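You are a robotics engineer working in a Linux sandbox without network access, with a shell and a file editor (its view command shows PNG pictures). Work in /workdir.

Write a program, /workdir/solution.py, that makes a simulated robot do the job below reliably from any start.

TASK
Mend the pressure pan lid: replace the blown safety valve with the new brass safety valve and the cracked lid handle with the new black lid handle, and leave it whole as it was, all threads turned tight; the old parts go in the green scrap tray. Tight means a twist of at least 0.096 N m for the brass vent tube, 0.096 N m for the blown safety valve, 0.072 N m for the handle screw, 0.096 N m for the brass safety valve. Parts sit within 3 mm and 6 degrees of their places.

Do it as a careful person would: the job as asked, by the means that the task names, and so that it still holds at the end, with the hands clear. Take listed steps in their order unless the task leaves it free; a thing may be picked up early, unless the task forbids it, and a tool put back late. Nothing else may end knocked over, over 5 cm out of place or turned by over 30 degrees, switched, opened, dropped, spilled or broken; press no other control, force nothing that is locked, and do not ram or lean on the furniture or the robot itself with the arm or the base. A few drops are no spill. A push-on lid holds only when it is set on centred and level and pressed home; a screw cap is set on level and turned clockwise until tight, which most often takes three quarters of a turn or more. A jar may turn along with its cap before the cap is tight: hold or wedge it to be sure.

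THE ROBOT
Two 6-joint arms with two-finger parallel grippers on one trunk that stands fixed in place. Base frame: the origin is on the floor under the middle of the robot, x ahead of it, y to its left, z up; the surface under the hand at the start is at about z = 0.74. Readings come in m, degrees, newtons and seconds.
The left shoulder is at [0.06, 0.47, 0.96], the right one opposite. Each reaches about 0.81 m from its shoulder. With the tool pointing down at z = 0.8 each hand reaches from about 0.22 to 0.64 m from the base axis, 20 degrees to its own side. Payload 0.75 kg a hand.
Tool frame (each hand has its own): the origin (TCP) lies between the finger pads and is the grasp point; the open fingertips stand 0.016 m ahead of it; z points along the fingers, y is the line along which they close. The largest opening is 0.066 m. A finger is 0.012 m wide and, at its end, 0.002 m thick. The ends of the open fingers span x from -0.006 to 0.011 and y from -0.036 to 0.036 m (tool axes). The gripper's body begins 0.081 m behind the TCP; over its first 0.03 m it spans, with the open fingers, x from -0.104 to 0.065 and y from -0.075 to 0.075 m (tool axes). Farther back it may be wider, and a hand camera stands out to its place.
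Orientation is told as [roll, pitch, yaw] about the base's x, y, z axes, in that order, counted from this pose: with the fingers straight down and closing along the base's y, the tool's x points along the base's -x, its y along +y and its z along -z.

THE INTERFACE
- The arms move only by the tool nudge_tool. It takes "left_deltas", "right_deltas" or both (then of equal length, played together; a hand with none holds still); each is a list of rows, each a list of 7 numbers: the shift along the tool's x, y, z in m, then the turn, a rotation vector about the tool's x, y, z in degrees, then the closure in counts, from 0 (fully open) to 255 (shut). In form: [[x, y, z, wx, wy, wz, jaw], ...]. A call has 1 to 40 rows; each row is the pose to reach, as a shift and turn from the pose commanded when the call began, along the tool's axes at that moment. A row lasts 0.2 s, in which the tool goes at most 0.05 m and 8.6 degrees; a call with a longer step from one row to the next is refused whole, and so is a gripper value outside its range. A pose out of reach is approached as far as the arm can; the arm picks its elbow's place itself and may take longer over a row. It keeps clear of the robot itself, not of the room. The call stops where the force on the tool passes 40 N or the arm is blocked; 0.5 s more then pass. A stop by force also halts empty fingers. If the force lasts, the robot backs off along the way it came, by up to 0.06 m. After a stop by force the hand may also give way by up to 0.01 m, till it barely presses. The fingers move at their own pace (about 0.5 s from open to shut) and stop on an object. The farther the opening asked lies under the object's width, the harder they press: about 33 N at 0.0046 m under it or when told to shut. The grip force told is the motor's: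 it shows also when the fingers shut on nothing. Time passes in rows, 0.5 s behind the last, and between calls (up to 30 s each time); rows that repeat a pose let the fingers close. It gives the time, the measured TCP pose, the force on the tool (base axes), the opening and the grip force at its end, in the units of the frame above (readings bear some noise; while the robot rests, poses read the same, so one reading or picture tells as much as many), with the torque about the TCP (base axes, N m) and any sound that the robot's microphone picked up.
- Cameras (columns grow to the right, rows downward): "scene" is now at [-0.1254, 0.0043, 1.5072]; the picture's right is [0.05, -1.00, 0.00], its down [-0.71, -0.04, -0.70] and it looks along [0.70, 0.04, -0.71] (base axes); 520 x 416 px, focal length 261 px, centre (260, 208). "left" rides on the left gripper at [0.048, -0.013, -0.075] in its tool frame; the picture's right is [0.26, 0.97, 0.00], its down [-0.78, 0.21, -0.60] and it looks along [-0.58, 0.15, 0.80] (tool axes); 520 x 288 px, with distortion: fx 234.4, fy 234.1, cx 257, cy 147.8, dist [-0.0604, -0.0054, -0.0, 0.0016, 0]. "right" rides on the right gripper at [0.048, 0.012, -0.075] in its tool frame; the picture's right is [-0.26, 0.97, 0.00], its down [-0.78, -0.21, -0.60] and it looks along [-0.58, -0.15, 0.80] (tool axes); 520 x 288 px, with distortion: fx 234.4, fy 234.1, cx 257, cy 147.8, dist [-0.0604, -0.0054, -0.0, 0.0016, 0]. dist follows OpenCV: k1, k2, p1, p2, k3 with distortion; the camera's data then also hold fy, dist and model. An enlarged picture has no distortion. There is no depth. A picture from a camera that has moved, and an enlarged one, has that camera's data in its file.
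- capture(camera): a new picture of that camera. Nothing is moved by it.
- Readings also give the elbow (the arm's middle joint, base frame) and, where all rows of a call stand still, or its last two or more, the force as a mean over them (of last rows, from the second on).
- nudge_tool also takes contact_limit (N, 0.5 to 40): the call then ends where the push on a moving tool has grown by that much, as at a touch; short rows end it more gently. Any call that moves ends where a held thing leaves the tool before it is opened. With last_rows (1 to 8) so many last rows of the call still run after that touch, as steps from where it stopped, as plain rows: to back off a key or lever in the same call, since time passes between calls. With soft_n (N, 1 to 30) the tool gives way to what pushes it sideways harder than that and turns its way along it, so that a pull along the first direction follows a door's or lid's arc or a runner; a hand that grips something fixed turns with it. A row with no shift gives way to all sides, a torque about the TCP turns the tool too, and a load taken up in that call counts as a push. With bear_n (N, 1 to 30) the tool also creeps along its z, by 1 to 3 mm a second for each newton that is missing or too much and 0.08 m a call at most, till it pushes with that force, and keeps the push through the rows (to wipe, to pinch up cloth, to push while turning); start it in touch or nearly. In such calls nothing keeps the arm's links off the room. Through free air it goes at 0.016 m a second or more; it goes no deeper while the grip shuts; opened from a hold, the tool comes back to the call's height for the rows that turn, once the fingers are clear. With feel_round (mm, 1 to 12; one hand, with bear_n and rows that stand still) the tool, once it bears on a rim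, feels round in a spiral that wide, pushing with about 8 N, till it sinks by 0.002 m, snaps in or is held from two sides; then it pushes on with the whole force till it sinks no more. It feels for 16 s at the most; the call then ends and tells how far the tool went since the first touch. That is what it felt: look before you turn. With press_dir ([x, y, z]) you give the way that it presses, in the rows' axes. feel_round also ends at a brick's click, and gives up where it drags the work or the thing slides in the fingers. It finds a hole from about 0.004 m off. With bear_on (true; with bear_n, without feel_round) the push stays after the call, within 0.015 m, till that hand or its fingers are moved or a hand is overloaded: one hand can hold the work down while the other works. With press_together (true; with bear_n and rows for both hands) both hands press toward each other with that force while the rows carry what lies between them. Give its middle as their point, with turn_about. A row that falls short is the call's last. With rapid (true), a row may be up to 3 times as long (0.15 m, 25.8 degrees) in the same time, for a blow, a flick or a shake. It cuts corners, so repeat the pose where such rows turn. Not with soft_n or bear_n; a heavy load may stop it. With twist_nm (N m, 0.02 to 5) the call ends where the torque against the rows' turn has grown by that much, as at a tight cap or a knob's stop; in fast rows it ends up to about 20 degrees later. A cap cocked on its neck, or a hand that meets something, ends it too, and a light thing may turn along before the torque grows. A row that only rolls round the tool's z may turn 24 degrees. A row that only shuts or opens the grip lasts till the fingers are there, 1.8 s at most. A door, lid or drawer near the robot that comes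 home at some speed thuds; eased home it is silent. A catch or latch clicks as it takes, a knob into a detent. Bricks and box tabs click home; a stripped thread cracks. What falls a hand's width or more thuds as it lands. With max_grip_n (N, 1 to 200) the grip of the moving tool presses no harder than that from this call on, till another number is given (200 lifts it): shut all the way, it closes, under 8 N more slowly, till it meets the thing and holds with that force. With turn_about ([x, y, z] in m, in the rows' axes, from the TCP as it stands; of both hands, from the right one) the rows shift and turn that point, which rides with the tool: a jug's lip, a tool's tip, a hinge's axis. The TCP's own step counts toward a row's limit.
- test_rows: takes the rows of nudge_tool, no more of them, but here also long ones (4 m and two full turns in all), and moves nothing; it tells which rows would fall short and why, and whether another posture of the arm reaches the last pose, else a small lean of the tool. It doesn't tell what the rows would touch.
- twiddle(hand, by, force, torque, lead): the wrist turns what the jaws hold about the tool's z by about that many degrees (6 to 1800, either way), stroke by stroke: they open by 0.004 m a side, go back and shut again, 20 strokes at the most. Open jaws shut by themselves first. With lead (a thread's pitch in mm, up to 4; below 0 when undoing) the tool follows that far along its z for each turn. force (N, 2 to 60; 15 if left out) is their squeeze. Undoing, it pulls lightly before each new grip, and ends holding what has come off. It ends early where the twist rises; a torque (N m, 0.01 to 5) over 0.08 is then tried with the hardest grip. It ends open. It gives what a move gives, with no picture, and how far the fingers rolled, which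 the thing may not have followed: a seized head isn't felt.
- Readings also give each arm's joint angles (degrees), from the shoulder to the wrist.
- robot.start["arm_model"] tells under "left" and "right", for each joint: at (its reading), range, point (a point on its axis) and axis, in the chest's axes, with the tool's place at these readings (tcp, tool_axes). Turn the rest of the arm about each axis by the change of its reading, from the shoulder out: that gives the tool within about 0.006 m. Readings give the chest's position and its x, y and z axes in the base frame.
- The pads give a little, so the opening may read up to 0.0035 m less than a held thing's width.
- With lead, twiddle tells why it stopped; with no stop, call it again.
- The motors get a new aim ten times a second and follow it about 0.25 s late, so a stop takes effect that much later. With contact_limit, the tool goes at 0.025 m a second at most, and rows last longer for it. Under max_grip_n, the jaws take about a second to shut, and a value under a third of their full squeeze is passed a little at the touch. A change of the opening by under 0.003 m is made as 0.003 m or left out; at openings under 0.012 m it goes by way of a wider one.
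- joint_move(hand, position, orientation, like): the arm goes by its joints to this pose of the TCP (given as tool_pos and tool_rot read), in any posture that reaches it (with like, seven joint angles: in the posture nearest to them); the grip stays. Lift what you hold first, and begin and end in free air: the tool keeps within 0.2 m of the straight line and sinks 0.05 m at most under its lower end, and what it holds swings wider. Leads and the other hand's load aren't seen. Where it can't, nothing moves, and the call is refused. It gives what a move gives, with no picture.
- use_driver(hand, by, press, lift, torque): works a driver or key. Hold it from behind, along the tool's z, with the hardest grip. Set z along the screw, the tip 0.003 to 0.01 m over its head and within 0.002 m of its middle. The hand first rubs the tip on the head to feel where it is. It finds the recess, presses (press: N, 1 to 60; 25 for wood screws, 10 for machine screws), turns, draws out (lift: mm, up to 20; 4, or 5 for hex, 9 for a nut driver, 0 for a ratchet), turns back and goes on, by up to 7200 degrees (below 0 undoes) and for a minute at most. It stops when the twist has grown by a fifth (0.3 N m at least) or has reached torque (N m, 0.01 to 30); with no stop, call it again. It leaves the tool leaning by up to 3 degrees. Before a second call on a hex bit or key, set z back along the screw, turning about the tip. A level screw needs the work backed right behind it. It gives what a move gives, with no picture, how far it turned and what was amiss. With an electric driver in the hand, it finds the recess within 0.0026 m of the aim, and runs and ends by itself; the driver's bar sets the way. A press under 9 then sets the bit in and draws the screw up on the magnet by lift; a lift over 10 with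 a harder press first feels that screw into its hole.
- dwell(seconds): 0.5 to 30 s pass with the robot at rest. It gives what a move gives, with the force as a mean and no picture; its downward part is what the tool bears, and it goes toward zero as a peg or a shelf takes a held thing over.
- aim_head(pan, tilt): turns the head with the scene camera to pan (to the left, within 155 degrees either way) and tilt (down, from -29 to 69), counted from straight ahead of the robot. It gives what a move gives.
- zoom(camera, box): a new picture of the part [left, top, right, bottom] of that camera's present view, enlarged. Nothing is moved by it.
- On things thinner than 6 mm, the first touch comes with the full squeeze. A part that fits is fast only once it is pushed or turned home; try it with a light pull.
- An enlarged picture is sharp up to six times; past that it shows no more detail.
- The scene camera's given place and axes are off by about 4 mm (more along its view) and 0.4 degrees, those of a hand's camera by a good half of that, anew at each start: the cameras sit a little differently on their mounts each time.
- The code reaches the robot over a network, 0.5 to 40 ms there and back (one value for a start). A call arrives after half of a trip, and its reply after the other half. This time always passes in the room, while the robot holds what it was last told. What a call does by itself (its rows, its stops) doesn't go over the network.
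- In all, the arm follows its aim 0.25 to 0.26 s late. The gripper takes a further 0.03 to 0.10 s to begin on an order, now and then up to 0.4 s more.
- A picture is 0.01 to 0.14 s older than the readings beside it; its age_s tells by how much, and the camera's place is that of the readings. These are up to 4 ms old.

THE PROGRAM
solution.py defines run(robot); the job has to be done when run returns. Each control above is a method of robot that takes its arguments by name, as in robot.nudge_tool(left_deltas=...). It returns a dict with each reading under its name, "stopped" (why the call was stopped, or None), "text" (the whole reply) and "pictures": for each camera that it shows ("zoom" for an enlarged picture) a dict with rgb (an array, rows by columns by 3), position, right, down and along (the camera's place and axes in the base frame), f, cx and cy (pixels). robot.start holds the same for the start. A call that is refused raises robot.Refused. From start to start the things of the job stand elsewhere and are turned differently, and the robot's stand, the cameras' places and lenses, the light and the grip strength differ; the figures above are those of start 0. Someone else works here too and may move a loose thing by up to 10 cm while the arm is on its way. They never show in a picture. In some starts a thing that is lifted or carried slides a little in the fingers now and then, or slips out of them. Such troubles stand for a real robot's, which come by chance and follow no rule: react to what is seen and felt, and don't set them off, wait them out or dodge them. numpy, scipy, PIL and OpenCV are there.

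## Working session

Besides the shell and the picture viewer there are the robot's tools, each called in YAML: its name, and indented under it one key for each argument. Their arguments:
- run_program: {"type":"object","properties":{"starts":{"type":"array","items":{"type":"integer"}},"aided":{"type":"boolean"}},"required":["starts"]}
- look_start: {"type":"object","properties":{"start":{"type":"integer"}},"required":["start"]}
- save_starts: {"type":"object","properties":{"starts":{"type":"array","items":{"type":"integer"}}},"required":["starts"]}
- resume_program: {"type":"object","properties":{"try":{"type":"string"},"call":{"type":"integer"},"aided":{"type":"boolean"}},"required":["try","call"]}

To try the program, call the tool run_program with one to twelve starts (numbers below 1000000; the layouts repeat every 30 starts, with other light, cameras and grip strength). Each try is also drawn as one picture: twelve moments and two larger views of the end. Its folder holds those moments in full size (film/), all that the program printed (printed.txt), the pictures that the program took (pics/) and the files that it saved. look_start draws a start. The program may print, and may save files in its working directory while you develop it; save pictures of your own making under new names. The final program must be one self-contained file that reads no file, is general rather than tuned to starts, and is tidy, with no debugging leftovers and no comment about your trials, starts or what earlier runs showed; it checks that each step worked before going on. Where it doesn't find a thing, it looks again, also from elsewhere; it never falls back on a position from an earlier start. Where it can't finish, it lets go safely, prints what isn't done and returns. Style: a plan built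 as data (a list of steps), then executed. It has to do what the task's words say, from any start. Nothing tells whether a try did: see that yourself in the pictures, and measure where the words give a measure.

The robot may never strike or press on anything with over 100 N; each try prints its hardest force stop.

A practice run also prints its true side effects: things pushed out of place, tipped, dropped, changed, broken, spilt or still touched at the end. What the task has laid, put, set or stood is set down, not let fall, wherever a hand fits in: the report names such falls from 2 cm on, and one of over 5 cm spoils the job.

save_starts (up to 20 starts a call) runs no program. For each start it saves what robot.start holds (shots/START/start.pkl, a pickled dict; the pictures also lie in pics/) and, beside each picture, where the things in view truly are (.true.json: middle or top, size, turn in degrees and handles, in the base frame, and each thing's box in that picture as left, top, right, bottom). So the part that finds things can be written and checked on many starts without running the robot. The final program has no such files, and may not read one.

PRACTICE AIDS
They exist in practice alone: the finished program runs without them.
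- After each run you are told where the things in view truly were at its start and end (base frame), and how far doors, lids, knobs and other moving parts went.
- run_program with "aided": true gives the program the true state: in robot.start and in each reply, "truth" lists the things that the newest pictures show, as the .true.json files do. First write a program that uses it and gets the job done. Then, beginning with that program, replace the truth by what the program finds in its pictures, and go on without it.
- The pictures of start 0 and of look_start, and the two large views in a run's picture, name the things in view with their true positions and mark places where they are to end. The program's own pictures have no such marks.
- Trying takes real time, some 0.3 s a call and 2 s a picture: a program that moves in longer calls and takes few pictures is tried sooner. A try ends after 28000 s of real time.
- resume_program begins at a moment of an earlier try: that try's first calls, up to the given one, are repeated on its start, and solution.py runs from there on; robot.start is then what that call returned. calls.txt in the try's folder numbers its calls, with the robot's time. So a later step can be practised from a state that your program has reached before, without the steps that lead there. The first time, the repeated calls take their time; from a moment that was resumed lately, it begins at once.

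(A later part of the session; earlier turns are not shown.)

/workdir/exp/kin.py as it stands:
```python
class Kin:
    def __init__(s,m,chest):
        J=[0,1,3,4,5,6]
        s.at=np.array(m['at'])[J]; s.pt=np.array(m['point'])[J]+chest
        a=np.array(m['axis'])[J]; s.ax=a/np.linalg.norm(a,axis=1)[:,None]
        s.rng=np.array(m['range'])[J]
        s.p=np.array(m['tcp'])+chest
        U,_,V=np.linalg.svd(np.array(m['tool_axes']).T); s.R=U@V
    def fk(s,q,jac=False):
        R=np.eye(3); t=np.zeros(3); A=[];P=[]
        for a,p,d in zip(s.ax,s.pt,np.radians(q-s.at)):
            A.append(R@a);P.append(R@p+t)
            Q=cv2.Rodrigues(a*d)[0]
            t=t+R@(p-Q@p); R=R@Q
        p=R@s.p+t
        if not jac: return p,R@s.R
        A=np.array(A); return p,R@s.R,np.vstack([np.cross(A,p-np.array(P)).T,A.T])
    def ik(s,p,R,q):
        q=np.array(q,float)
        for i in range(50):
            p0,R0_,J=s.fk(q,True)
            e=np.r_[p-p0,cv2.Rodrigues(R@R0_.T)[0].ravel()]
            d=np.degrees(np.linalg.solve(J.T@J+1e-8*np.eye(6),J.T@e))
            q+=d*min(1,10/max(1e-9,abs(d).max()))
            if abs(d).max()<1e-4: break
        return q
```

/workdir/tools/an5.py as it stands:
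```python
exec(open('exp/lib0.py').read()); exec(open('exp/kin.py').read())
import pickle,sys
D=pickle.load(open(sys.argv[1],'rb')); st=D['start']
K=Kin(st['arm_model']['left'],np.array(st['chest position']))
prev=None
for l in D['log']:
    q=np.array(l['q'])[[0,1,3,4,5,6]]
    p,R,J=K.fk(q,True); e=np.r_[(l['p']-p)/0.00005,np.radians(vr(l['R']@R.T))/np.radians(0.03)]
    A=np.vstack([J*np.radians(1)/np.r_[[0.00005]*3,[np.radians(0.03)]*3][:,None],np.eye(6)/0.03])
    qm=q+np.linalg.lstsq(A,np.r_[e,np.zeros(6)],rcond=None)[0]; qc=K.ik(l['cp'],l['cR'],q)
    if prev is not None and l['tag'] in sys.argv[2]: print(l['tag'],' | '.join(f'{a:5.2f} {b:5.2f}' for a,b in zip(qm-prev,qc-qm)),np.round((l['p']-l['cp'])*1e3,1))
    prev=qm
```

```bash
cd /workdir; python3 tools/an5.py runs/009_start5/log.pkl "wrds"
```

```text
w  0.12  0.09 |  0.01  0.22 | -0.04 -0.27 | -0.18  0.37 | -0.01 -0.29 | -0.01 -0.24 [-0.4  2.9  0.5]
w  0.01  0.08 |  0.03  0.19 | -0.05 -0.23 |  0.00  0.37 | -0.02 -0.27 |  0.00 -0.25 [-0.2  2.6  0.5]
w  0.01  0.07 | -0.01  0.20 | -0.01 -0.22 | -0.03  0.39 | -0.04 -0.23 |  0.01 -0.26 [-0.1  2.5  0.6]
w -0.01  0.08 |  0.00  0.19 | -0.01 -0.21 |  0.03  0.36 | -0.03 -0.20 | -0.01 -0.25 [0.  2.4 0.6]
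r -0.01 -0.03 |  0.86  0.13 |  3.04  0.69 | -0.04  0.41 | -5.89 -0.41 | -0.04 -0.21 [ 2.5 -0.8  4.5]
r -0.00 -0.02 |  1.14  0.35 |  2.54  0.27 |  0.01  0.36 | -5.62 -0.28 |  0.01 -0.15 [1.3 0.1 4.2]
r -0.01 -0.02 |  0.64  0.27 |  3.13  0.60 |  0.01  0.36 | -5.78 -0.50 |  0.00 -0.15 [ 2.  -0.5  5.2]
r  0.00 -0.08 |  0.87  0.06 |  2.86  0.91 |  0.01  0.36 | -5.77 -0.58 |  0.01 -0.23 [ 2.5 -1.6  5. ]
r  0.01 -0.09 |  0.91  0.07 |  2.84  0.81 |  0.01  0.36 | -5.75 -0.49 |  0.01 -0.25 [ 2.3 -1.5  4.6]
r -0.00 -0.13 |  0.92  0.14 |  3.00  0.66 |  0.01  0.38 | -5.94 -0.45 |  0.01 -0.27 [ 1.7 -1.3  4.4]
d -0.01 -0.12 |  0.02  0.19 |  0.29  0.45 | -0.00  0.38 | -0.31 -0.29 | -0.00 -0.27 [ 1.4 -0.9  3.8]
d -0.00 -0.11 |  0.18  0.09 | -0.02  0.55 |  0.03  0.35 | -0.10 -0.34 | -0.01 -0.26 [ 1.5 -1.1  3.4]
d  0.00 -0.12 |  0.03  0.13 |  0.12  0.51 | -0.03  0.38 | -0.09 -0.41 |  0.01 -0.27 [ 1.3 -0.8  3.6]
d  0.01 -0.13 |  0.03  0.17 |  0.06  0.52 |  0.00  0.38 | -0.08 -0.48 |  0.01 -0.28 [ 1.1 -0.8  4. ]
d -0.02 -0.11 |  0.10  0.15 | -0.03  0.62 | -0.01  0.38 | -0.10 -0.53 | -0.01 -0.27 [ 1.5 -0.9  4.3]
d  0.02 -0.13 |  0.17  0.06 |  0.06  0.64 |  0.01  0.38 | -0.28 -0.40 |  0.01 -0.28 [ 1.7 -1.3  3.6]
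d -0.02 -0.10 |  0.09  0.04 |  0.01  0.71 |  0.01  0.37 |  0.02 -0.58 | -0.01 -0.26 [ 1.6 -1.   3.8]
d  0.01 -0.11 |  0.09  0.03 |  0.05  0.73 |  0.00  0.36 | -0.27 -0.46 |  0.00 -0.27 [ 1.9 -1.4  3.8]
d -0.01 -0.10 | -0.00  0.11 |  0.05  0.76 | -0.00  0.37 | -0.04 -0.57 | -0.00 -0.26 [ 1.9 -1.3  4.6]
d  0.01 -0.12 |  0.02  0.17 |  0.18  0.65 |  0.01  0.36 | -0.27 -0.45 |  0.01 -0.27 [ 1.8 -1.4  4.6]
d -0.01 -0.11 |  0.04  0.21 |  0.14  0.58 | -0.00  0.36 | -0.18 -0.41 | -0.00 -0.27 [ 1.7 -1.2  4.6]
d -0.01 -0.09 |  0.20  0.09 |  0.02  0.64 | -0.01  0.37 | -0.08 -0.48 | -0.01 -0.26 [ 1.7 -1.   3.8]
s  0.00 -0.10 |  0.01  0.08 |  0.25  0.38 |  0.00  0.47 | -0.25 -0.13 |  0.00 -0.26 [ 1.8 -0.7  2.5]
s -0.00 -0.09 |  0.02  0.06 | -0.01  0.39 |  0.13  0.44 |  0.13 -0.16 |  0.02 -0.29 [ 1.7 -0.7  2.4]
s  0.01 -0.10 | -0.01  0.06 |  0.01  0.38 |  0.00  0.53 |  0.00 -0.07 |  0.00 -0.29 [ 2.1 -0.7  2.4]
s  0.01 -0.11 |  0.04  0.03 |  0.02  0.37 |  0.08  0.55 |  0.07 -0.03 | -0.01 -0.28 [ 2.  -0.6  2. ]
s -0.01 -0.10 |  0.02  0.01 | -0.01  0.38 |  0.03  0.62 |  0.02  0.05 | -0.01 -0.26 [ 2.5 -0.6  1.9]
s  0.02 -0.12 |  0.01 -0.00 | -0.02  0.40 |  0.16  0.56 |  0.31 -0.16 |  0.03 -0.30 [ 1.8 -0.5  1.9]
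s  0.02 -0.13 |  0.00 -0.01 |  0.01  0.39 | -0.01  0.68 | -0.00 -0.06 |  0.01 -0.31 [ 2.2 -0.5  1.8]
s -0.03 -0.11 | -0.04  0.03 |  0.04  0.35 |  0.31  0.47 |  0.32 -0.28 | -0.07 -0.23 [ 1.1 -0.2  2. ]
s -0.01 -0.10 | -0.00  0.03 |  0.02  0.33 |  0.20  0.37 | -0.03 -0.16 | -0.14 -0.09 [ 1.2 -0.6  1.9]
s -0.01 -0.10 |  0.03  0.01 | -0.00  0.33 |  0.13  0.34 |  0.39 -0.45 | -0.03 -0.07 [0.4 0.1 1.6]
s  0.01 -0.11 | -0.00  0.01 |  0.00  0.33 | -0.03  0.27 | -0.09 -0.46 |  0.01 -0.08 [ 0.1 -0.2  1.7]
s -0.01 -0.10 |  0.01 -0.00 |  0.00  0.33 |  0.02  0.15 | -0.01 -0.55 |  0.04 -0.12 [-0.4 -0.2  1.6]
s  0.00 -0.10 | -0.01  0.00 |  0.01  0.32 | -0.02  0.07 |  0.00 -0.66 | -0.05 -0.08 [-0.8 -0.1  1.6]
s  0.02 -0.12 |  0.04 -0.04 | -0.02  0.34 | -0.26  0.23 | -0.41 -0.35 |  0.11 -0.18 [ 0.3 -0.6  1.3]
s -0.01 -0.11 |  0.02 -0.06 | -0.01  0.35 | -0.00  0.13 | -0.01 -0.43 | -0.00 -0.18 [-0.1 -0.6  1.2]
s -0.00 -0.11 |  0.01 -0.07 | -0.02  0.37 |  0.00  0.03 |  0.02 -0.55 | -0.00 -0.18 [-0.6 -0.6  1.2]
s  0.00 -0.12 |  0.00 -0.07 | -0.00  0.37 | -0.30  0.23 | -0.30 -0.36 |  0.01 -0.19 [ 0.4 -0.7  1.2]
s -0.00 -0.11 | -0.01 -0.06 |  0.02  0.35 | -0.03  0.16 | -0.08 -0.38 |  0.00 -0.19 [ 0.1 -0.7  1.2]
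s  0.00 -0.11 |  0.01 -0.07 |  0.00  0.35 | -0.00  0.06 | -0.01 -0.47 |  0.00 -0.19 [-0.4 -0.7  1.1]
s -0.01 -0.11 |  0.01 -0.08 | -0.01  0.36 | -0.00 -0.03 | -0.00 -0.56 | -0.00 -0.19 [-0.8 -0.7  1.1]
```

```bash
cd /workdir; ls; ls exp src tools runs; wc -l exp/* src/* tools/*.py
```

```text
exp
pics
runs
shots
solution.py
src
start0
tools
view
exp:
e1.py
e2.py
e3.py
e4.py
e5.py
e6.py
kin.py
lib0.py

runs:
002_start1
003_start0
004_start1
004_start10
004_start11
004_start13
004_start19
004_start2
004_start3
004_start4
004_start5
004_start7
004_start8
004_start9
005_start0
006_start0
007_start0
008_start0
008_start5
009_start5

src:
10_geom.py
20_vision.py

tools:
an1.py
an2.py
an3.py
an4.py
an5.py
an6.py
an7.py
an8.py
base.py
bundle.py
draw.py
mont.py
rec.py
   14 exp/e1.py
   23 exp/e2.py
   26 exp/e3.py
   40 exp/e4.py
   35 exp/e5.py
   29 exp/e6.py
   26 exp/kin.py
   53 exp/lib0.py
  160 src/10_geom.py
  208 src/20_vision.py
   10 tools/an1.py
   21 tools/an2.py
   15 tools/an3.py
   29 tools/an4.py
   12 tools/an5.py
   44 tools/an6.py
   29 tools/an7.py
   15 tools/an8.py
    6 tools/base.py
   51 tools/bundle.py
   11 tools/draw.py
   18 tools/mont.py
   15 tools/rec.py
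  890 total
```

```bash
cd /workdir; cat src/10_geom.py src/20_vision.py
```

```text
import cv2
import numpy as np
from scipy.spatial import ConvexHull
from scipy.spatial.transform import Rotation

MM = 0.001
UP = np.array([0.0, 0.0, 1.0])
DOWNWARD = np.diag([-1.0, 1.0, -1.0])


# ---------------------------------------------------------------- poses (4 x 4 matrices)

def turn(degrees):
    """Rotation matrix of a rotation vector in degrees."""
    return cv2.Rodrigues(np.radians(np.asarray(degrees, float)))[0]


def turn_of(rot):
    """Rotation vector in degrees of a rotation matrix."""
    return Rotation.from_matrix(rot).as_rotvec(degrees=True)


def pose(pos=(0, 0, 0), rot=None):
    out = np.eye(4)
    out[:3, 3] = pos
    if rot is not None:
        out[:3, :3] = rot
    return out


def shift(x=0.0, y=0.0, z=0.0):
    return pose((x, y, z))


def spin(degrees):
    return pose(rot=turn((0, 0, degrees)))


def flat(x, y, z, yaw):
    return pose((x, y, z), turn((0, 0, yaw)))


def inv(a):
    return pose(-a[:3, :3].T @ a[:3, 3], a[:3, :3].T)


def carry(a, points):
    return np.asarray(points, float) @ a[:3, :3].T + a[:3, 3]


def yaw_of(a):
    return float(np.degrees(np.arctan2(a[1, 0], a[0, 0])))


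def wrap(degrees, period=360.0):
    return (degrees + period / 2) % period - period / 2


def unit(v):
    v = np.asarray(v, float)
    return v / np.maximum(np.linalg.norm(v, axis=-1, keepdims=True), 1e-12)


def angle_between(a, b):
    return float(np.degrees(np.arccos(np.clip(unit(a) @ unit(b), -1, 1))))


def align(a, b):
    """The least rotation that takes direction a to direction b."""
    axis = np.cross(unit(a), unit(b))
    if np.linalg.norm(axis) < 1e-9:
        axis = np.cross(unit(a), (0.6, 0.8, 0.01))
    return turn(unit(axis) * angle_between(a, b))


def twist(step, about):
    """The motion of a shift (m) and a turn (degrees) about a point."""
    rot = turn(step[3:])
    return pose(about - rot @ about + step[:3], rot)


def twist_of(motion, about):
    return np.r_[carry(motion, about) - about, turn_of(motion[:3, :3])]


# ---------------------------------------------------------------- shapes (given in mm)

class Solid:
    """A convex body. Its outline counts as an edge, and so does every fold sharper than `fold`."""

    def __init__(self, points, fold=28.0, weight=1.0):
        self.points = np.asarray(points, float) * MM
        self.weight = weight
        hull = ConvexHull(self.points)
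        face, corner = np.nonzero(hull.neighbors > np.arange(len(hull.neighbors))[:, None])
        other = hull.neighbors[face, corner]
        normals = hull.equations[:, :3]
        bend = np.degrees(np.arccos(np.clip((normals[face] * normals[other]).sum(1), -1, 1)))
        real = bend > 0.05
        face, corner, other = face[real], corner[real], other[real]
        self.starts = self.points[hull.simplices[face, (corner + 1) % 3]]
        self.ends = self.points[hull.simplices[face, (corner + 2) % 3]]
        self.sides = hull.equations[face], hull.equations[other]
        self.sharp = bend[real] > fold
        self.planes = hull.equations[np.unique(hull.equations.round(6), axis=0, return_index=True)[1]]
        self.middle = (self.points.min(0) + self.points.max(0)) / 2
        self.radius = np.linalg.norm(self.points - self.middle, axis=1).max()

    def edges(self, eye):
        first, second = (side[:, :3] @ eye + side[:, 3] > 0 for side in self.sides)
        seen = (first != second) | (first & self.sharp)
        return self.starts[seen], self.ends[seen]

    def hides(self, eye, points, margin):
        rays = points - eye
        way = unit(rays)
        near = np.linalg.norm(np.cross(way, self.middle - eye), axis=1) < self.radius + abs(margin)
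        out = np.zeros(len(points), bool)
        if near.any():
            slope = rays[near] @ self.planes[:, :3].T
            slope[np.abs(slope) < 1e-12] = 1e-12
            at = -(self.planes[:, :3] @ eye + self.planes[:, 3] - margin) / slope
            enter = np.where(slope < 0, at, 0.0).max(1)
            out[near] = enter < np.where(slope > 0, at, 1.0).min(1)
        return out

    def depth(self, points):
        """How far each point lies outside (at least), or inside where negative."""
        return (points @ self.planes[:, :3].T + self.planes[:, 3]).max(1)


class Ring:
    """A level circle drawn on a surface, such as the rim of a hole."""

    def __init__(self, x, y, z, radius, weight=1.0):
        self.points = np.array(circle(radius, z, x, y, 64)) * MM
        self.weight = weight

    def edges(self, eye):
        keep = slice(None) if eye[2] > self.points[0, 2] else slice(0)
        return self.points[keep], np.roll(self.points, 1, 0)[keep]


def circle(radius, z, x=0.0, y=0.0, n=48):
    return [(x + radius * np.cos(a), y + radius * np.sin(a), z) for a in np.arange(n) * 2 * np.pi / n]


def lathe(profile, x=0.0, y=0.0, n=48, **options):
    return Solid([p for radius, z in profile for p in circle(radius, z, x, y, n)], **options)


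def box(x0, x1, half_y, z0, z1, **options):
    return Solid([(x, y, z) for x in (x0, x1) for y in (-half_y, half_y) for z in (z0, z1)], **options)


def rounded(corners, radius, **options):
    """The hull of balls round the given points: only its outline shows."""
    ball = [(radius * np.cos(e) * np.cos(a), radius * np.cos(e) * np.sin(a), radius * np.sin(e))
            for e in np.radians(np.arange(-90, 91, 30)) for a in np.radians(np.arange(0, 360, 30))]
    return Solid((np.array(corners, float)[:, None] + ball).reshape(-1, 3), fold=180.0, **options)


# ---------------------------------------------------------------- pictures and edge fitting

class View:
    """One picture with the pose of its camera in the frame that the models are placed in."""

    def __init__(self, picture, frame=None):
        self.rgb = np.asarray(picture["rgb"])
        self.height, self.width = self.rgb.shape[:2]
        axes = np.array([picture["right"], picture["down"], picture["along"]], float).T
        u, _, v = np.linalg.svd(axes)
        self.camera = pose(picture["position"], u @ v)
        if frame is not None:
            self.camera = frame @ self.camera
        self.focal = np.array([picture["f"], picture.get("fy") or picture["f"]], float)
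        self.centre = np.array([picture["cx"], picture["cy"]], float)
        dist = picture.get("dist")
        self.dist = np.zeros(5) if dist is None else np.asarray(dist, float)
        self.tone = cv2.GaussianBlur(np.log(self.rgb.astype(np.float32) + 22), (0, 0), 0.8)

    @property
    def eye(self):
        return self.camera[:3, 3]

    def bend(self, xy):
        k1, k2, p1, p2, k3 = self.dist
        x, y = xy[..., 0], xy[..., 1]
        r2 = np.minimum(x * x + y * y, 3.0)
        gain = 1 + r2 * (k1 + r2 * (k2 + r2 * k3))
        return np.stack([x * gain + 2 * p1 * x * y + p2 * (r2 + 2 * x * x),
                         y * gain + p1 * (r2 + 2 * y * y) + 2 * p2 * x * y], -1)

    def project(self, points):
        local = (np.asarray(points, float) - self.eye) @ self.camera[:3, :3]
        return self.bend(local[..., :2] / np.maximum(local[..., 2:], 1e-4)) * self.focal + self.centre

    def rays(self, pixels):
        seen = (np.asarray(pixels, float) - self.centre) / self.focal
        xy = seen.copy()
        for _ in range(8):
            xy += seen - self.bend(xy)
        return np.concatenate([xy, np.ones_like(xy[..., :1])], -1) @ self.camera[:3, :3].T

    def at_height(self, pixels, z):
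        rays = self.rays(pixels)
        return self.eye + rays * (z - self.eye[2]) / np.minimum(rays[..., 2:], -1e-6)

    def scale(self, point):
        """Pixels per metre at a point."""
        return self.focal[0] / max((point - self.eye) @ self.camera[:3, 2], 0.01)

    def inside(self, pixels, margin=0.0):
        return ((pixels > margin) & (pixels < np.array([self.width, self.height]) - margin)).all(-1)

    def read(self, image, pixels):
        where = (np.asarray(pixels) - 0.5).astype(np.float32)
        return cv2.remap(image, where[..., 0], where[..., 1], cv2.INTER_LINEAR, borderMode=cv2.BORDER_REPLICATE)


class Outline:
    """Points on those edges of a placed model that a view shows, in the model's frame."""

    def __init__(self, view, model, place, others=(), spacing=4.0, most=700):
        eye = carry(inv(place), view.eye)
        starts, ends, weights = [], [], []
        for part in model:
            if part.weight > 0:
                a, b = part.edges(eye)
                starts.append(a), ends.append(b), weights.append(np.full(len(a), part.weight))
        starts, ends, weights = (np.concatenate(x) for x in (starts, ends, weights))
        a, b = view.project(carry(place, starts)), view.project(carry(place, ends))
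        size = np.array([view.width, view.height])
        outside = (np.maximum(a, b) < 0).any(1) | (np.minimum(a, b) > size).any(1)
        lengths = np.where(outside, 0.0, np.minimum(np.linalg.norm(b - a, axis=1), 2000.0))
        total = np.cumsum(lengths)
        marks = np.arange(0.5, total[-1] if len(total) else 0.0, max(spacing, lengths.sum() / (2 * most)))
        edge = np.searchsorted(total, marks)
        along = (1 - (total[edge] - marks) / lengths[edge])[:, None]
        points = starts[edge] + along * (ends - starts)[edge]
        keep = view.inside(view.project(carry(place, points)), 3)
        keep &= ~hidden(view.eye, carry(place, points), [(model, place)], -0.12 * MM)
        for other, where, margin in others:
            keep &= ~hidden(view.eye, carry(place, points), [(other, where)], margin)
        self.view = view
        self.points, self.weights = points[keep], weights[edge][keep]
        self.tangents = unit((ends - starts)[edge][keep])

    def in_picture(self, place):
        pixels = self.view.project(carry(place, self.points))
        along = unit(self.view.project(carry(place, self.points + 1e-4 * self.tangents)) - pixels)
        return pixels, along, along[:, ::-1] * (1, -1)

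    def contrast(self, place, reach):
        """Edge strength across each point, at whole pixels from -reach to reach."""
        pixels, along, across = self.in_picture(place)
        line = pixels[:, None] + across[:, None] * np.arange(-reach - 1, reach + 2)[:, None]
        tone = sum(self.view.read(self.view.tone, line + step * along[:, None]) for step in (-1.5, 0, 1.5)) / 3
        strength = np.sqrt(((tone[:, 2:] - tone[:, :-2]) ** 2).mean(2))
        return pixels, across, strength * self.view.inside(line[:, 1:-1], 1)

    def match(self, place, spread):
        """For each point the likeliest edge near it: where it is, its normal and how clear it is."""
        reach = int(np.clip(2.5 * spread, 3, 40))
        pixels, across, strength = self.contrast(place, reach)
        mid, before, after = strength[:, 1:-1], strength[:, :-2], strength[:, 2:]
        offsets = np.arange(-reach + 1, reach) + np.clip(
            0.5 * (after - before) / np.maximum(2 * mid - before - after, 1e-6), -0.5, 0.5)
        clear = np.clip(mid - 0.025, 0, None) / (mid + 0.06) * (mid >= before) * (mid > after)
        best = (clear * np.exp(-0.5 * (offsets / spread) ** 2)).argmax(1)
        rows = np.arange(len(pixels))
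        return pixels + across * offsets[rows, best][:, None], across, clear[rows, best]


def hidden(eye, points, bodies, margin):
    out = np.zeros(len(points), bool)
    for model, place in bodies:
        back = inv(place)
        local_eye, local = carry(back, eye), carry(back, points)
        for part in model:
            if isinstance(part, Solid) and len(points):
                out |= part.hides(local_eye, local, margin)
    return out


class Fit:
    """A model's fitted place. `score` is the share of its edges that the pictures confirm."""

    def __init__(self, place, score, count):
        self.place, self.score, self.count = place, score, count


def fit(views, model, place, slack, about=(0, 0, 0), others=(), start=2.0 * MM, expected=None):
    """Slide a model onto its edges. `slack` is how far it may stray from `expected`, along (m) and
    round (degrees) its own axes at the point `about`; `start` is how far off its edges may be at first."""
    about, slack = np.asarray(about, float), np.maximum(np.asarray(slack, float), 1e-7)
    expected = place if expected is None else expected
    probes = np.diag([1e-5] * 3 + [1e-2] * 3)
    outlines = []
    for step, share in enumerate((1, 1, 0.7, 0.5, 0.35, 0.25, 0.15, 0.1, 0.05, 0, 0)):
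        if step % 4 == 0:
            outlines = [o for o in (Outline(v, model, place, others) for v in views) if len(o.points) > 3]
        if not outlines:
            return Fit(place, 0.0, 0)
        slopes, misses, weights, spreads = [], [], [], []
        for outline in outlines:
            spread = max(share * start * outline.view.scale(carry(place, about)), 1.2)
            goal, across, clear = outline.match(place, spread)
            pixels = outline.view.project(carry(place, outline.points))
            nudged = [outline.view.project(carry(place @ twist(p, about), outline.points)) for p in probes]
            slopes.append(np.stack([((n - pixels) * across).sum(1) for n in nudged], 1) / probes.diagonal())
            misses.append(((goal - pixels) * across).sum(1))
            weights.append(clear * outline.weights)
            spreads.append(np.full(len(clear), spread))
        slope, miss, weight, spread = (np.concatenate(x) for x in (slopes, misses, weights, spreads))
        strayed = twist_of(inv(expected) @ place, about)
        move = np.zeros(6)
        for _ in range(4):
            trust = 0.25 * weight / (spread ** 2 * 0.5 + (miss - slope @ move) ** 2)
            scaled = slope * slack
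            move = slack * np.linalg.solve(scaled.T @ (scaled * trust[:, None]) + np.eye(6),
                                           scaled.T @ (trust * miss) - strayed / slack)
        place = place @ twist(move, about)
    total = sum(o.weights.sum() for o in outlines)
    return Fit(place, float((np.minimum(weight * 2, np.concatenate([o.weights for o in outlines]))
                             * (np.abs(miss - slope @ move) < 1.3)).sum() / total), len(miss))


def responses(view, shrink):
    """For eight directions, how clearly an edge runs across each at every pixel of the shrunk picture."""
    small = cv2.resize(view.tone, None, fx=1 / shrink, fy=1 / shrink, interpolation=cv2.INTER_AREA)
    gx, gy = (cv2.Sobel(small, cv2.CV_32F, dx, 1 - dx) / 4 for dx in (1, 0))
    xx, xy, yy = (gx * gx).mean(2), (gx * gy).mean(2), (gy * gy).mean(2)
    strength = np.sqrt(xx + yy)
    clear = np.clip(strength - 0.02, 0, None) / (strength + 0.07)
    maps = []
    for a in np.arange(8) * np.pi / 8:
        share = (xx * np.cos(a) ** 2 + xy * np.sin(2 * a) + yy * np.sin(a) ** 2) / (xx + yy + 1e-9)
        maps.append((clear * (share ** 3 - 0.3)).astype(np.float32))
    return maps


def seek(view, model, places, reach, about=(0, 0, 0), others=(), grain=0.8 * MM, keep=3, level=False):
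    """Slide the outline of each trial place across the picture by up to `reach`; gives the best places."""
    scale = view.scale(carry(places[0], about))
    shrink = max(1, int(round(grain * scale)))
    span = int(np.ceil(reach * scale / shrink))
    maps = [np.pad(m, span + 1) for m in responses(view, shrink)]
    found = []
    for place in places:
        outline = Outline(view, model, place, others, spacing=max(3.0, 1.5 * shrink), most=250)
        if len(outline.points) < 8:
            continue
        pixels, _, across = outline.in_picture(place)
        bins = np.round(np.arctan2(across[:, 1], across[:, 0]) * 8 / np.pi).astype(int) % 8
        total = np.zeros((2 * span + 1,) * 2, np.float32)
        for (u, v), k, weight in zip((pixels / shrink).astype(int) + 1, bins, outline.weights):
            total += weight * maps[k][v:v + 2 * span + 1, u:u + 2 * span + 1]
        total /= outline.weights.sum()
        for _ in range(keep):
            v, u = np.unravel_index(total.argmax(), total.shape)
            point = carry(place, about)
            pixel = view.project(point) + (np.array([u, v]) - span) * shrink
            there = (view.at_height(pixel, point[2]) if level
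                     else view.eye + view.rays(pixel) * view.focal[0] / view.scale(point))
            found.append((float(total[v, u]), pose(there - point) @ place))
            total[max(v - 2, 0):v + 3, max(u - 2, 0):u + 3] = -1
    return sorted(found, key=lambda f: -f[0])[:keep]
```

```bash
cd /workdir; cat exp/lib0.py exp/kin.py exp/e6.py; cat tools/base.py tools/draw.py tools/rec.py tools/bundle.py tools/an6.py
```

```text
import numpy as np, cv2, json, time
from scipy.spatial.transform import Rotation as Rot
R0=np.diag([-1.,1,-1])
def rpy(r,p,y): return Rot.from_euler('xyz',[r,p,y],degrees=True).as_matrix()@R0
def rv(v): return Rot.from_rotvec(v,degrees=True).as_matrix()
def vr(R): return Rot.from_matrix(R).as_rotvec(degrees=True)
np.set_printoptions(precision=4,suppress=True,linewidth=170)
class Bot:
    def __init__(s,robot):
        s.r=robot; s.last=robot.start; s.jaw={'left':0,'right':0}; s.n=0
    def call(s,name,**k):
        r=getattr(s.r,name)(**k); s.n+=1
        if 'left_tool_pos' in r: s.last=r
        return r
    def pose(s,h): return np.array(s.last[h+'_tool_pos']), rpy(*s.last[h+'_tool_rot'])
    def rel(s,h,dp,w=(0,0,0),jaw=None,step=0.03,astep=7,hold=0,n=None,**k):
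        """shift dp in the base frame, turn w (rotvec, base frame)"""
        p,R=s.pose(h); d=R.T@np.array(dp,float); w=R.T@np.array(w,float)
        if jaw is not None: s.jaw[h]=jaw
        n=n or int(min(40-hold,max(1,np.ceil(np.linalg.norm(d)/step),np.ceil(np.linalg.norm(w)/astep))))
        rows=[[*(d*i/n),*(w*i/n),s.jaw[h]] for i in range(1,n+1)]
        rows+= [rows[-1]]*hold
        return s.call('nudge_tool',**{h+'_deltas':[[float(x) for x in r] for r in rows]},**k)
    def goto(s,h,p,R,it=2,tol=0.001,**k):
        for i in range(it):
            p0,Rc=s.pose(h); w=vr(R@Rc.T)
            if i and np.linalg.norm(p-p0)<tol and np.linalg.norm(w)<0.5: break
            r=s.rel(h,np.array(p)-p0,w,**k)
            if r['stopped']: print('STOP',r['stopped']); break
        return s.last
    def show(s,h,tag=''):
        L=s.last
        print(tag,'#%d'%s.n,'t',L['t'],L[h+'_tool_pos'],L[h+'_tool_rot'],'F',L[h+'_wrist_force'],'T',L[h+'_torque'],'op',L[h+'_opening'],L[h+'_grip_force'],'q',L[h+'_joint angles'],L.get('stopped') or '')
    def cap(s,c): return s.call('capture',camera=c)
    def zoom(s,c,box): return s.call('zoom',camera=c,box=[float(b) for b in box])
    def zoomat(s,c,pic,P,k=6):
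        d=np.array(P)-pic['position']; z=d@pic['along']
        u=pic['cx']+pic['f']*(d@pic['right'])/z; v=pic['cy']+pic['f']*(d@pic['down'])/z
        H,W=pic['rgb'].shape[:2]; w=W/k/2; h=H/k/2
        u=np.clip(u,w,W-w); v=np.clip(v,h,H-h)
        return s.zoom(c,[u-w,v-h,u+w,v+h])
def thing(truth,name):
    return [t for t in truth if t['name']==name]
import pickle
REC=[]
_call=Bot.call
def _rec(s,name,**k):
    r=_call(s,name,**k)
    for c,p in r.get('pictures',{}).items():
        REC.append(dict(cam=k.get('camera'),kind=c,pic=p,tag=getattr(s,'tag',''),read={a:v for a,v in s.last.items() if a not in('pictures','text','truth','arm_model')},truth=r.get('truth')))
    return r
Bot.call=_rec
def dump(): pickle.dump(REC,open('rec.pkl','wb'))
class Kin:
    def __init__(s,m,chest):
        J=[0,1,3,4,5,6]
        s.at=np.array(m['at'])[J]; s.pt=np.array(m['point'])[J]+chest
        a=np.array(m['axis'])[J]; s.ax=a/np.linalg.norm(a,axis=1)[:,None]
        s.rng=np.array(m['range'])[J]
        s.p=np.array(m['tcp'])+chest
        U,_,V=np.linalg.svd(np.array(m['tool_axes']).T); s.R=U@V
    def fk(s,q,jac=False):
        R=np.eye(3); t=np.zeros(3); A=[];P=[]
        for a,p,d in zip(s.ax,s.pt,np.radians(q-s.at)):
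            A.append(R@a);P.append(R@p+t)
            Q=cv2.Rodrigues(a*d)[0]
            t=t+R@(p-Q@p); R=R@Q
        p=R@s.p+t
        if not jac: return p,R@s.R
        A=np.array(A); return p,R@s.R,np.vstack([np.cross(A,p-np.array(P)).T,A.T])
    def ik(s,p,R,q):
        q=np.array(q,float)
        for i in range(50):
            p0,R0_,J=s.fk(q,True)
            e=np.r_[p-p0,cv2.Rodrigues(R@R0_.T)[0].ravel()]
            d=np.degrees(np.linalg.solve(J.T@J+1e-8*np.eye(6),J.T@e))
            q+=d*min(1,10/max(1e-9,abs(d).max()))
            if abs(d).max()<1e-4: break
        return q
def run(robot):
    b=Bot(robot); h='left'
    K=Kin(robot.start['arm_model'][h],np.array(robot.start['chest position']))
    cp,cR=b.pose(h); LOG=[]
    def cmd(path,tag,hold=0):
        nonlocal cp,cR
        rows=[[*map(float,cR.T@(P-cp)),*map(float,vr(cR.T@Q)),0] for P,Q in path]
        rows+=[rows[-1]]*hold
        r=b.call('nudge_tool',left_deltas=rows)
        cp,cR=path[-1]
        p,R=b.pose(h)
        LOG.append(dict(tag=tag,cp=cp,cR=cR,p=p,R=R,q=r['left_joint angles'],F=r['left_wrist_force'],T=r['left_torque'],t=r['t']))
    def line(P,Q,n): 
        w=vr(Q@cR.T); return [(cp+(P-cp)*i/n,rv(w*i/n)@cR) for i in range(1,n+1)]
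    T=robot.start['truth']
    w=np.array(thing(T,'small whistle weight')[0]['centre']); yaw=thing(T,'pressure pan lid')[0]['yaw']
    ex=np.array([np.cos(np.radians(yaw)),np.sin(np.radians(yaw)),0])
    b.goto('right',np.array([0.3,-0.4,1.05]),rpy(0,0,0),it=1)
    P0=w+0.07*ex; P0[2]=0.88; Q0=rpy(0,0,yaw)
    cmd(line(P0,Q0,20),'go')
    q0=K.ik(P0,Q0,np.array(b.last['left_joint angles'])[[0,1,3,4,5,6]])
    def jq(d,tag,hold=0): cmd([K.fk(q0+d)],tag,hold)
    for i in range(4): jq(np.zeros(6),'w')
    for i in range(6):
        cmd(line(P0+[0,0,0.04],Q0,2),'u'); cmd(line(P0+[0.0002*max(0,i-2),0,0],Q0,4),'r')
    for i in range(12): cmd(line(P0+[0.0006,0,-0.001*(i+1)],Q0,1),'d')
    q0=K.ik(cp,cR,q0)
    for s in np.r_[np.arange(0.1,1.05,0.1),np.arange(0.9,-0.05,-0.1)]: jq(np.array([0,0,0,1,1,0])*s,'s')
    pickle.dump(dict(log=LOG,start={k:v for k,v in robot.start.items() if k!='pictures'}),open('log.pkl','wb')); dump()
import glob,sys,pickle,time
for f in sorted(glob.glob('/workdir/src/[1-3]*.py'))+['/workdir/tools/draw.py','/workdir/tools/bundle.py']: exec(open(f).read())
sys.path.insert(0,'/workdir/tools')
from rec import *
np.set_printoptions(precision=2,suppress=True,linewidth=170)
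def tw(a,b,about=(0,0,0)): return twist_of(inv(a)@b,np.array(about,float))*[1e3,1e3,1e3,1,1,1]
def overlay(view,bodies,others=(),sc=2,gamma=0.8,color=(0,0,255)):
    im=(255*(view.rgb[...,::-1]/255.)**gamma).astype(np.uint8)
    im=cv2.resize(im,None,fx=sc,fy=sc,interpolation=cv2.INTER_CUBIC)
    cols=[color,(255,0,255),(0,200,255),(255,128,0)]
    for k,(model,place) in enumerate(bodies):
        o=Outline(view,model,place,others,spacing=2.5,most=3000)
        if len(o.points)==0: continue
        for u,v in view.project(carry(place,o.points))*sc:
            im[int(v):int(v)+1,int(u):int(u)+1]=cols[k%4]
            if sc>=1.5: im[int(v):int(v)+2,int(u):int(u)+1]=cols[k%4]
    return im
import pickle,cv2,numpy as np,sys
sys.path.insert(0,'/workdir/tools')
from mont import mont
def load(run): return pickle.load(open(f'/workdir/runs/{run}/rec.pkl','rb'))
def bgr(r,gamma=1.0):
    im=r['pic']['rgb'][...,::-1].copy()
    if gamma!=1: im=(255*(im/255.)**gamma).astype(np.uint8)
    return im
def lab(im,t):
    cv2.putText(im,str(t),(3,14),0,0.5,(0,0,0),3);cv2.putText(im,str(t),(3,14),0,0.5,(0,255,255),1); return im
if __name__=='__main__':
    R=load(sys.argv[1]); cols=int(sys.argv[2]); sc=float(sys.argv[3]); g=float(sys.argv[4])
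    idx=[int(i) for i in sys.argv[5:]]
    if not idx: print(' '.join(f"{i}:{r['tag']}/{r['kind'][0]}{r['pic']['f']/234.4:.0f}" for i,r in enumerate(R)))
    else: mont([lab(cv2.resize(bgr(R[i],g),None,fx=sc,fy=sc,interpolation=cv2.INTER_AREA if sc<1 else cv2.INTER_CUBIC),i) for i in idx],'/workdir/view/a.png',cols)
# offline: fit shape parameters and one pose per group of views
from scipy.spatial import cKDTree
def index_outline(o,model,place):
    eye=carry(inv(place),o.view.eye); best=np.full(len(o.points),1e9); out=np.zeros((len(o.points),4))
    for k,part in enumerate(model):
        if part.weight<=0: continue
        a,b=part.edges(eye)
        if not len(a): continue
        tr=cKDTree(part.points); ia=tr.query(a)[1]; ib=tr.query(b)[1]
        d=b-a; t=np.clip(((o.points[:,None]-a)*d).sum(2)/(d*d).sum(1),0,1)
        dist=np.linalg.norm(o.points[:,None]-a-t[...,None]*d,axis=2); e=dist.argmin(1); r=np.arange(len(e))
        m=dist[r,e]<best; best[m]=dist[r,e][m]; out[m]=np.c_[np.full(len(e),k),ia[e],ib[e],t[r,e]][m]
    off=np.r_[0,np.cumsum([len(p.points) for p in model])]
    k=out[:,0].astype(int)
    return off[k]+out[:,1].astype(int),off[k]+out[:,2].astype(int),out[:,3:]
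def bundle(make,P,sig,groups,places,about,slack,spreads=(1.0,0.7,0.5,0.4,0.3,0.2,0.15,0.15),others=None):
    names=[n for n in P if sig.get(n,2)>0]; P=dict(P); P0=dict(P); places=list(places); exp=list(places); about=np.array(about,float)
    probes=np.diag([1e-5]*3+[1e-2]*3); n=len(names); G=len(groups)
    for sp in spreads:
        cache={}
        def get(arg):
            if arg not in cache:
                mk=make if arg is None else (lambda P:make(P,arg))
                model=mk(P); V0=np.concatenate([p.points for p in model])
                cache[arg]=model,[(np.concatenate([p.points for p in mk({**P,k:P[k]+0.01})])-V0)/0.01 for k in names]
            return cache[arg]
        A=[];B=[];W=[];SP=[]
        for g,views in enumerate(groups):
            pl=places[g]
            for v in views:
                model,dV=get(getattr(v,'arg',None))
                o=Outline(v,model,pl,others[g] if others else (),spacing=3)
                if len(o.points)<4: continue
                ia,ib,t=index_outline(o,model,pl)
                s=max(1.2,sp*MM*v.scale(carry(pl,about))); goal,ac,cl=o.match(pl,s)
                px=v.project(carry(pl,o.points)); J=np.zeros((len(px),n+6*G))
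                for i,d in enumerate(dV): J[:,i]=((v.project(carry(pl,o.points+0.01*(d[ia]*(1-t)+d[ib]*t)))-px)*ac).sum(1)/0.01
                for i,p in enumerate(probes): J[:,n+6*g+i]=((v.project(carry(pl@twist(p,about),o.points))-px)*ac).sum(1)/p[i]
                A.append(J);B.append(((goal-px)*ac).sum(1));W.append(cl);SP.append(np.full(len(cl),s))
        A,B,W,SP=map(np.concatenate,(A,B,W,SP))
        sg=np.r_[[sig.get(k,2) for k in names],np.tile(slack,G)]
        x0=np.r_[[P[k]-P0[k] for k in names],np.concatenate([twist_of(inv(e)@p,about) for e,p in zip(exp,places)])]
        x=np.zeros(len(sg)); As=A*sg
        for it in range(6):
            w=0.25*W/(0.5*SP**2+(B-A@x)**2); H=As.T@(As*w[:,None])+np.eye(len(sg))
            x=sg*np.linalg.solve(H,As.T@(w*B)-x0/sg)
        for i,k in enumerate(names): P[k]+=x[i]
        places=[p@twist(x[n+6*g:n+6*g+6],about) for g,p in enumerate(places)]
    sd=np.sqrt(np.diag(np.linalg.inv(H)))*sg
    print(', '.join(f'{k}={P[k]:.2f}({sd[i]:.2f})' for i,k in enumerate(names)))
    return P,places
exec(open('tools/base.py').read())
def rpy(r,p,y): return Rotation.from_euler('xyz',[r,p,y],degrees=True).as_matrix()@DOWNWARD
def tool(r,h): return pose(r['read'][h+'_tool_pos'],rpy(*r['read'][h+'_tool_rot']))
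P=dict(gx0=77,gx1=121,gx2=123,gy=13,gz0=50,gz1=52,uy=17,uz=72,sr=4.5,sz1=55,sr2=3.6,sz2=56,s1=86,s2=110,sr3=2.76,
  mx0=74,mx1=124,my=15,mz0=36,mz1=50,bx0=74,bx1=122,by=10,bz0=19,br=9.5,br0=10.5,bz=36,bzz=28,vx=46,
  r0=98,z0=0,z1=15,r1=97,z1b=17,r2=88,z2=20,r3=74,z3=27,nx0=36,nx1=71,ny0=9.2,ny1=12,nz0=53,nz1=54,wr=15,wz0=46,wz1=66,wr2=8,wz2=71,wz3=80,
  ax0=128,ay0=11,az0=38,az1=51,ax1=160,ay1=8,ax2=240,ay2=11.5,bz1=38,bz2=51,ax3=251,ay3=5,ax4=248,ay4=9,fx0=234,fx1=244,fy=7)
def make(P):
    p=type('P',(),P)
    sc=[(p.sr,p.gz1),(p.sr,p.sz1),(p.sr2,p.sz2)]
    def sec(*S): return [(x,s*y,z) for x,y,zs in S for s in(-1,1) for z in zs]
    A=(p.az0,p.az1);B=(p.bz1,p.bz2)
    return [box(p.gx0,p.gx1,p.gy,p.gz0,p.gz1),box(p.gx1,p.gx2,p.uy,p.gz0,p.uz),lathe(sc,p.s1),lathe(sc,p.s2),Ring(p.s1,0,p.sz2,p.sr3),Ring(p.s2,0,p.sz2,p.sr3),
      box(p.mx0,p.mx1,p.my,p.mz0,p.mz1),box(p.bx0,p.bx1,p.by,p.bz0,p.mz0),lathe([(p.br0,p.bzz),(p.br,p.bz)],p.vx),lathe([(p.br0,p.bzz),(p.br,p.bz)],0),
      lathe([(p.r0,p.z0),(p.r0,p.z1)],n=96),lathe([(p.r2,p.z2),(p.r3,p.z3)],n=96),
      lathe([(p.wr,p.wz0),(p.wr,p.wz1),(p.wr2,p.wz2)]),lathe([(p.wr2,p.wz2),(p.wr2,p.wz3)]),
      rounded(sec((p.ax0,p.ay0,A),(p.ax1,p.ay1,A)),4),rounded(sec((p.ax1,p.ay1,A),(p.ax2,p.ay2,B),(p.ax4,p.ay4,B),(p.ax3,p.ay3,B)),4),
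      rounded(sec((p.fx0,p.fy,(3,36)),(p.fx1,p.fy,(3,36))),3),
      rounded(sec((p.nx0,p.ny0,(p.nz0,p.nz1)),(p.nx1,p.ny1,(p.nz0,p.nz1))),3)]
def fingers(F,o):
    p=type('P',(),F)
    return [Solid([(x,s*(o*500+y),z) for x,y,z in ((p.x0,0,16),(p.x1,0,16),(p.x0,p.t,16),(p.x1,p.t,16),(p.x2,0,-14),(p.x3,0,-14),(p.x4,p.t2,-14),(p.x5,p.t3,-14))],fold=180) for s in(-1,1)]
F=dict(x0=-1.7,x1=8.5,t=1.6,x2=-7.7,x3=13,x4=-5,x5=12,t2=17,t3=17)
def mask(r,h): return [(fingers({**F,'x2':-12},r['read'][h+'_opening'])+[Solid([(x,s*(r['read'][h+'_opening']*500+y),z) for x in(-25,20) for y in(0,25) for z in(-10,-70)]) for s in(-1,1)],tool(r,h),0.004)]
if __name__=='__main__':
  about=np.array([0.098,0,0.052]); groups=[];places=[];oth=[];info=[]
  M=make(P)
  for run,L,GI in (('007_start0',flat(0.437,0.140,0.74,-87),([12,13,14,15],[16,17,18,19],[20,21,22,23,24],[25,26,27,28,29],[30,31,32,33],[34,35,36,37,38])),
     ('008_start0',flat(0.437,0.140,0.74,-87),[[i,i+1] for i in range(0,14,2)]),('008_start5',flat(0.420,0.224,0.74,-87),[[i,i+1] for i in range(0,14,2)])):
    R=load(run)
    for g in GI:
      V=[View(R[i]['pic']) for i in g]; o=mask(R[g[0]],'left')
      c=seek(V[1],M,[L],0.015,about,o)
      f=max((fit(V,M,p,[0.01]*3+[1.5]*3,about,o) for s,p in c),key=lambda f:f.score)
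      groups.append(V);places.append(f.place);oth.append(o);info.append((run,L,R[g[0]]))
  sig=dict(gz0=0.1,uz=0.3,s1=0.1,s2=0.1,vx=0.1,z0=0.1,sz2=0.3,wz3=0.3,gz1=0.1,mz1=0.2,r1=0,z1b=0)
  for k in P:
    if k[0] in 'af' or k in('bz1','bz2'): sig[k]=4
  P,places=bundle(make,P,sig,groups,places,about,[0.01]*3+[3]*3,spreads=(3,2,1.5,1,0.7,0.5,0.4,0.3,0.2,0.15),others=oth)
  for p,(run,L,r) in zip(places,info): 
    T=tool(r,'left'); print(run,r['read']['left_joint angles'],tw(L,p,about),'tool err',tw(T,L@inv(p)@T))
  pickle.dump((P,places,[(i[0],i[1],tool(i[2],'left')) for i in info]),open('view/b.pkl','wb'))
  M=make(P); ims=[overlay(groups[k][i],[(M,places[k])],oth[k],sc=1.4) for k,i in((2,4),(3,1),(5,4),(18,1))]
  mont(ims,'view/a.png',2)
```

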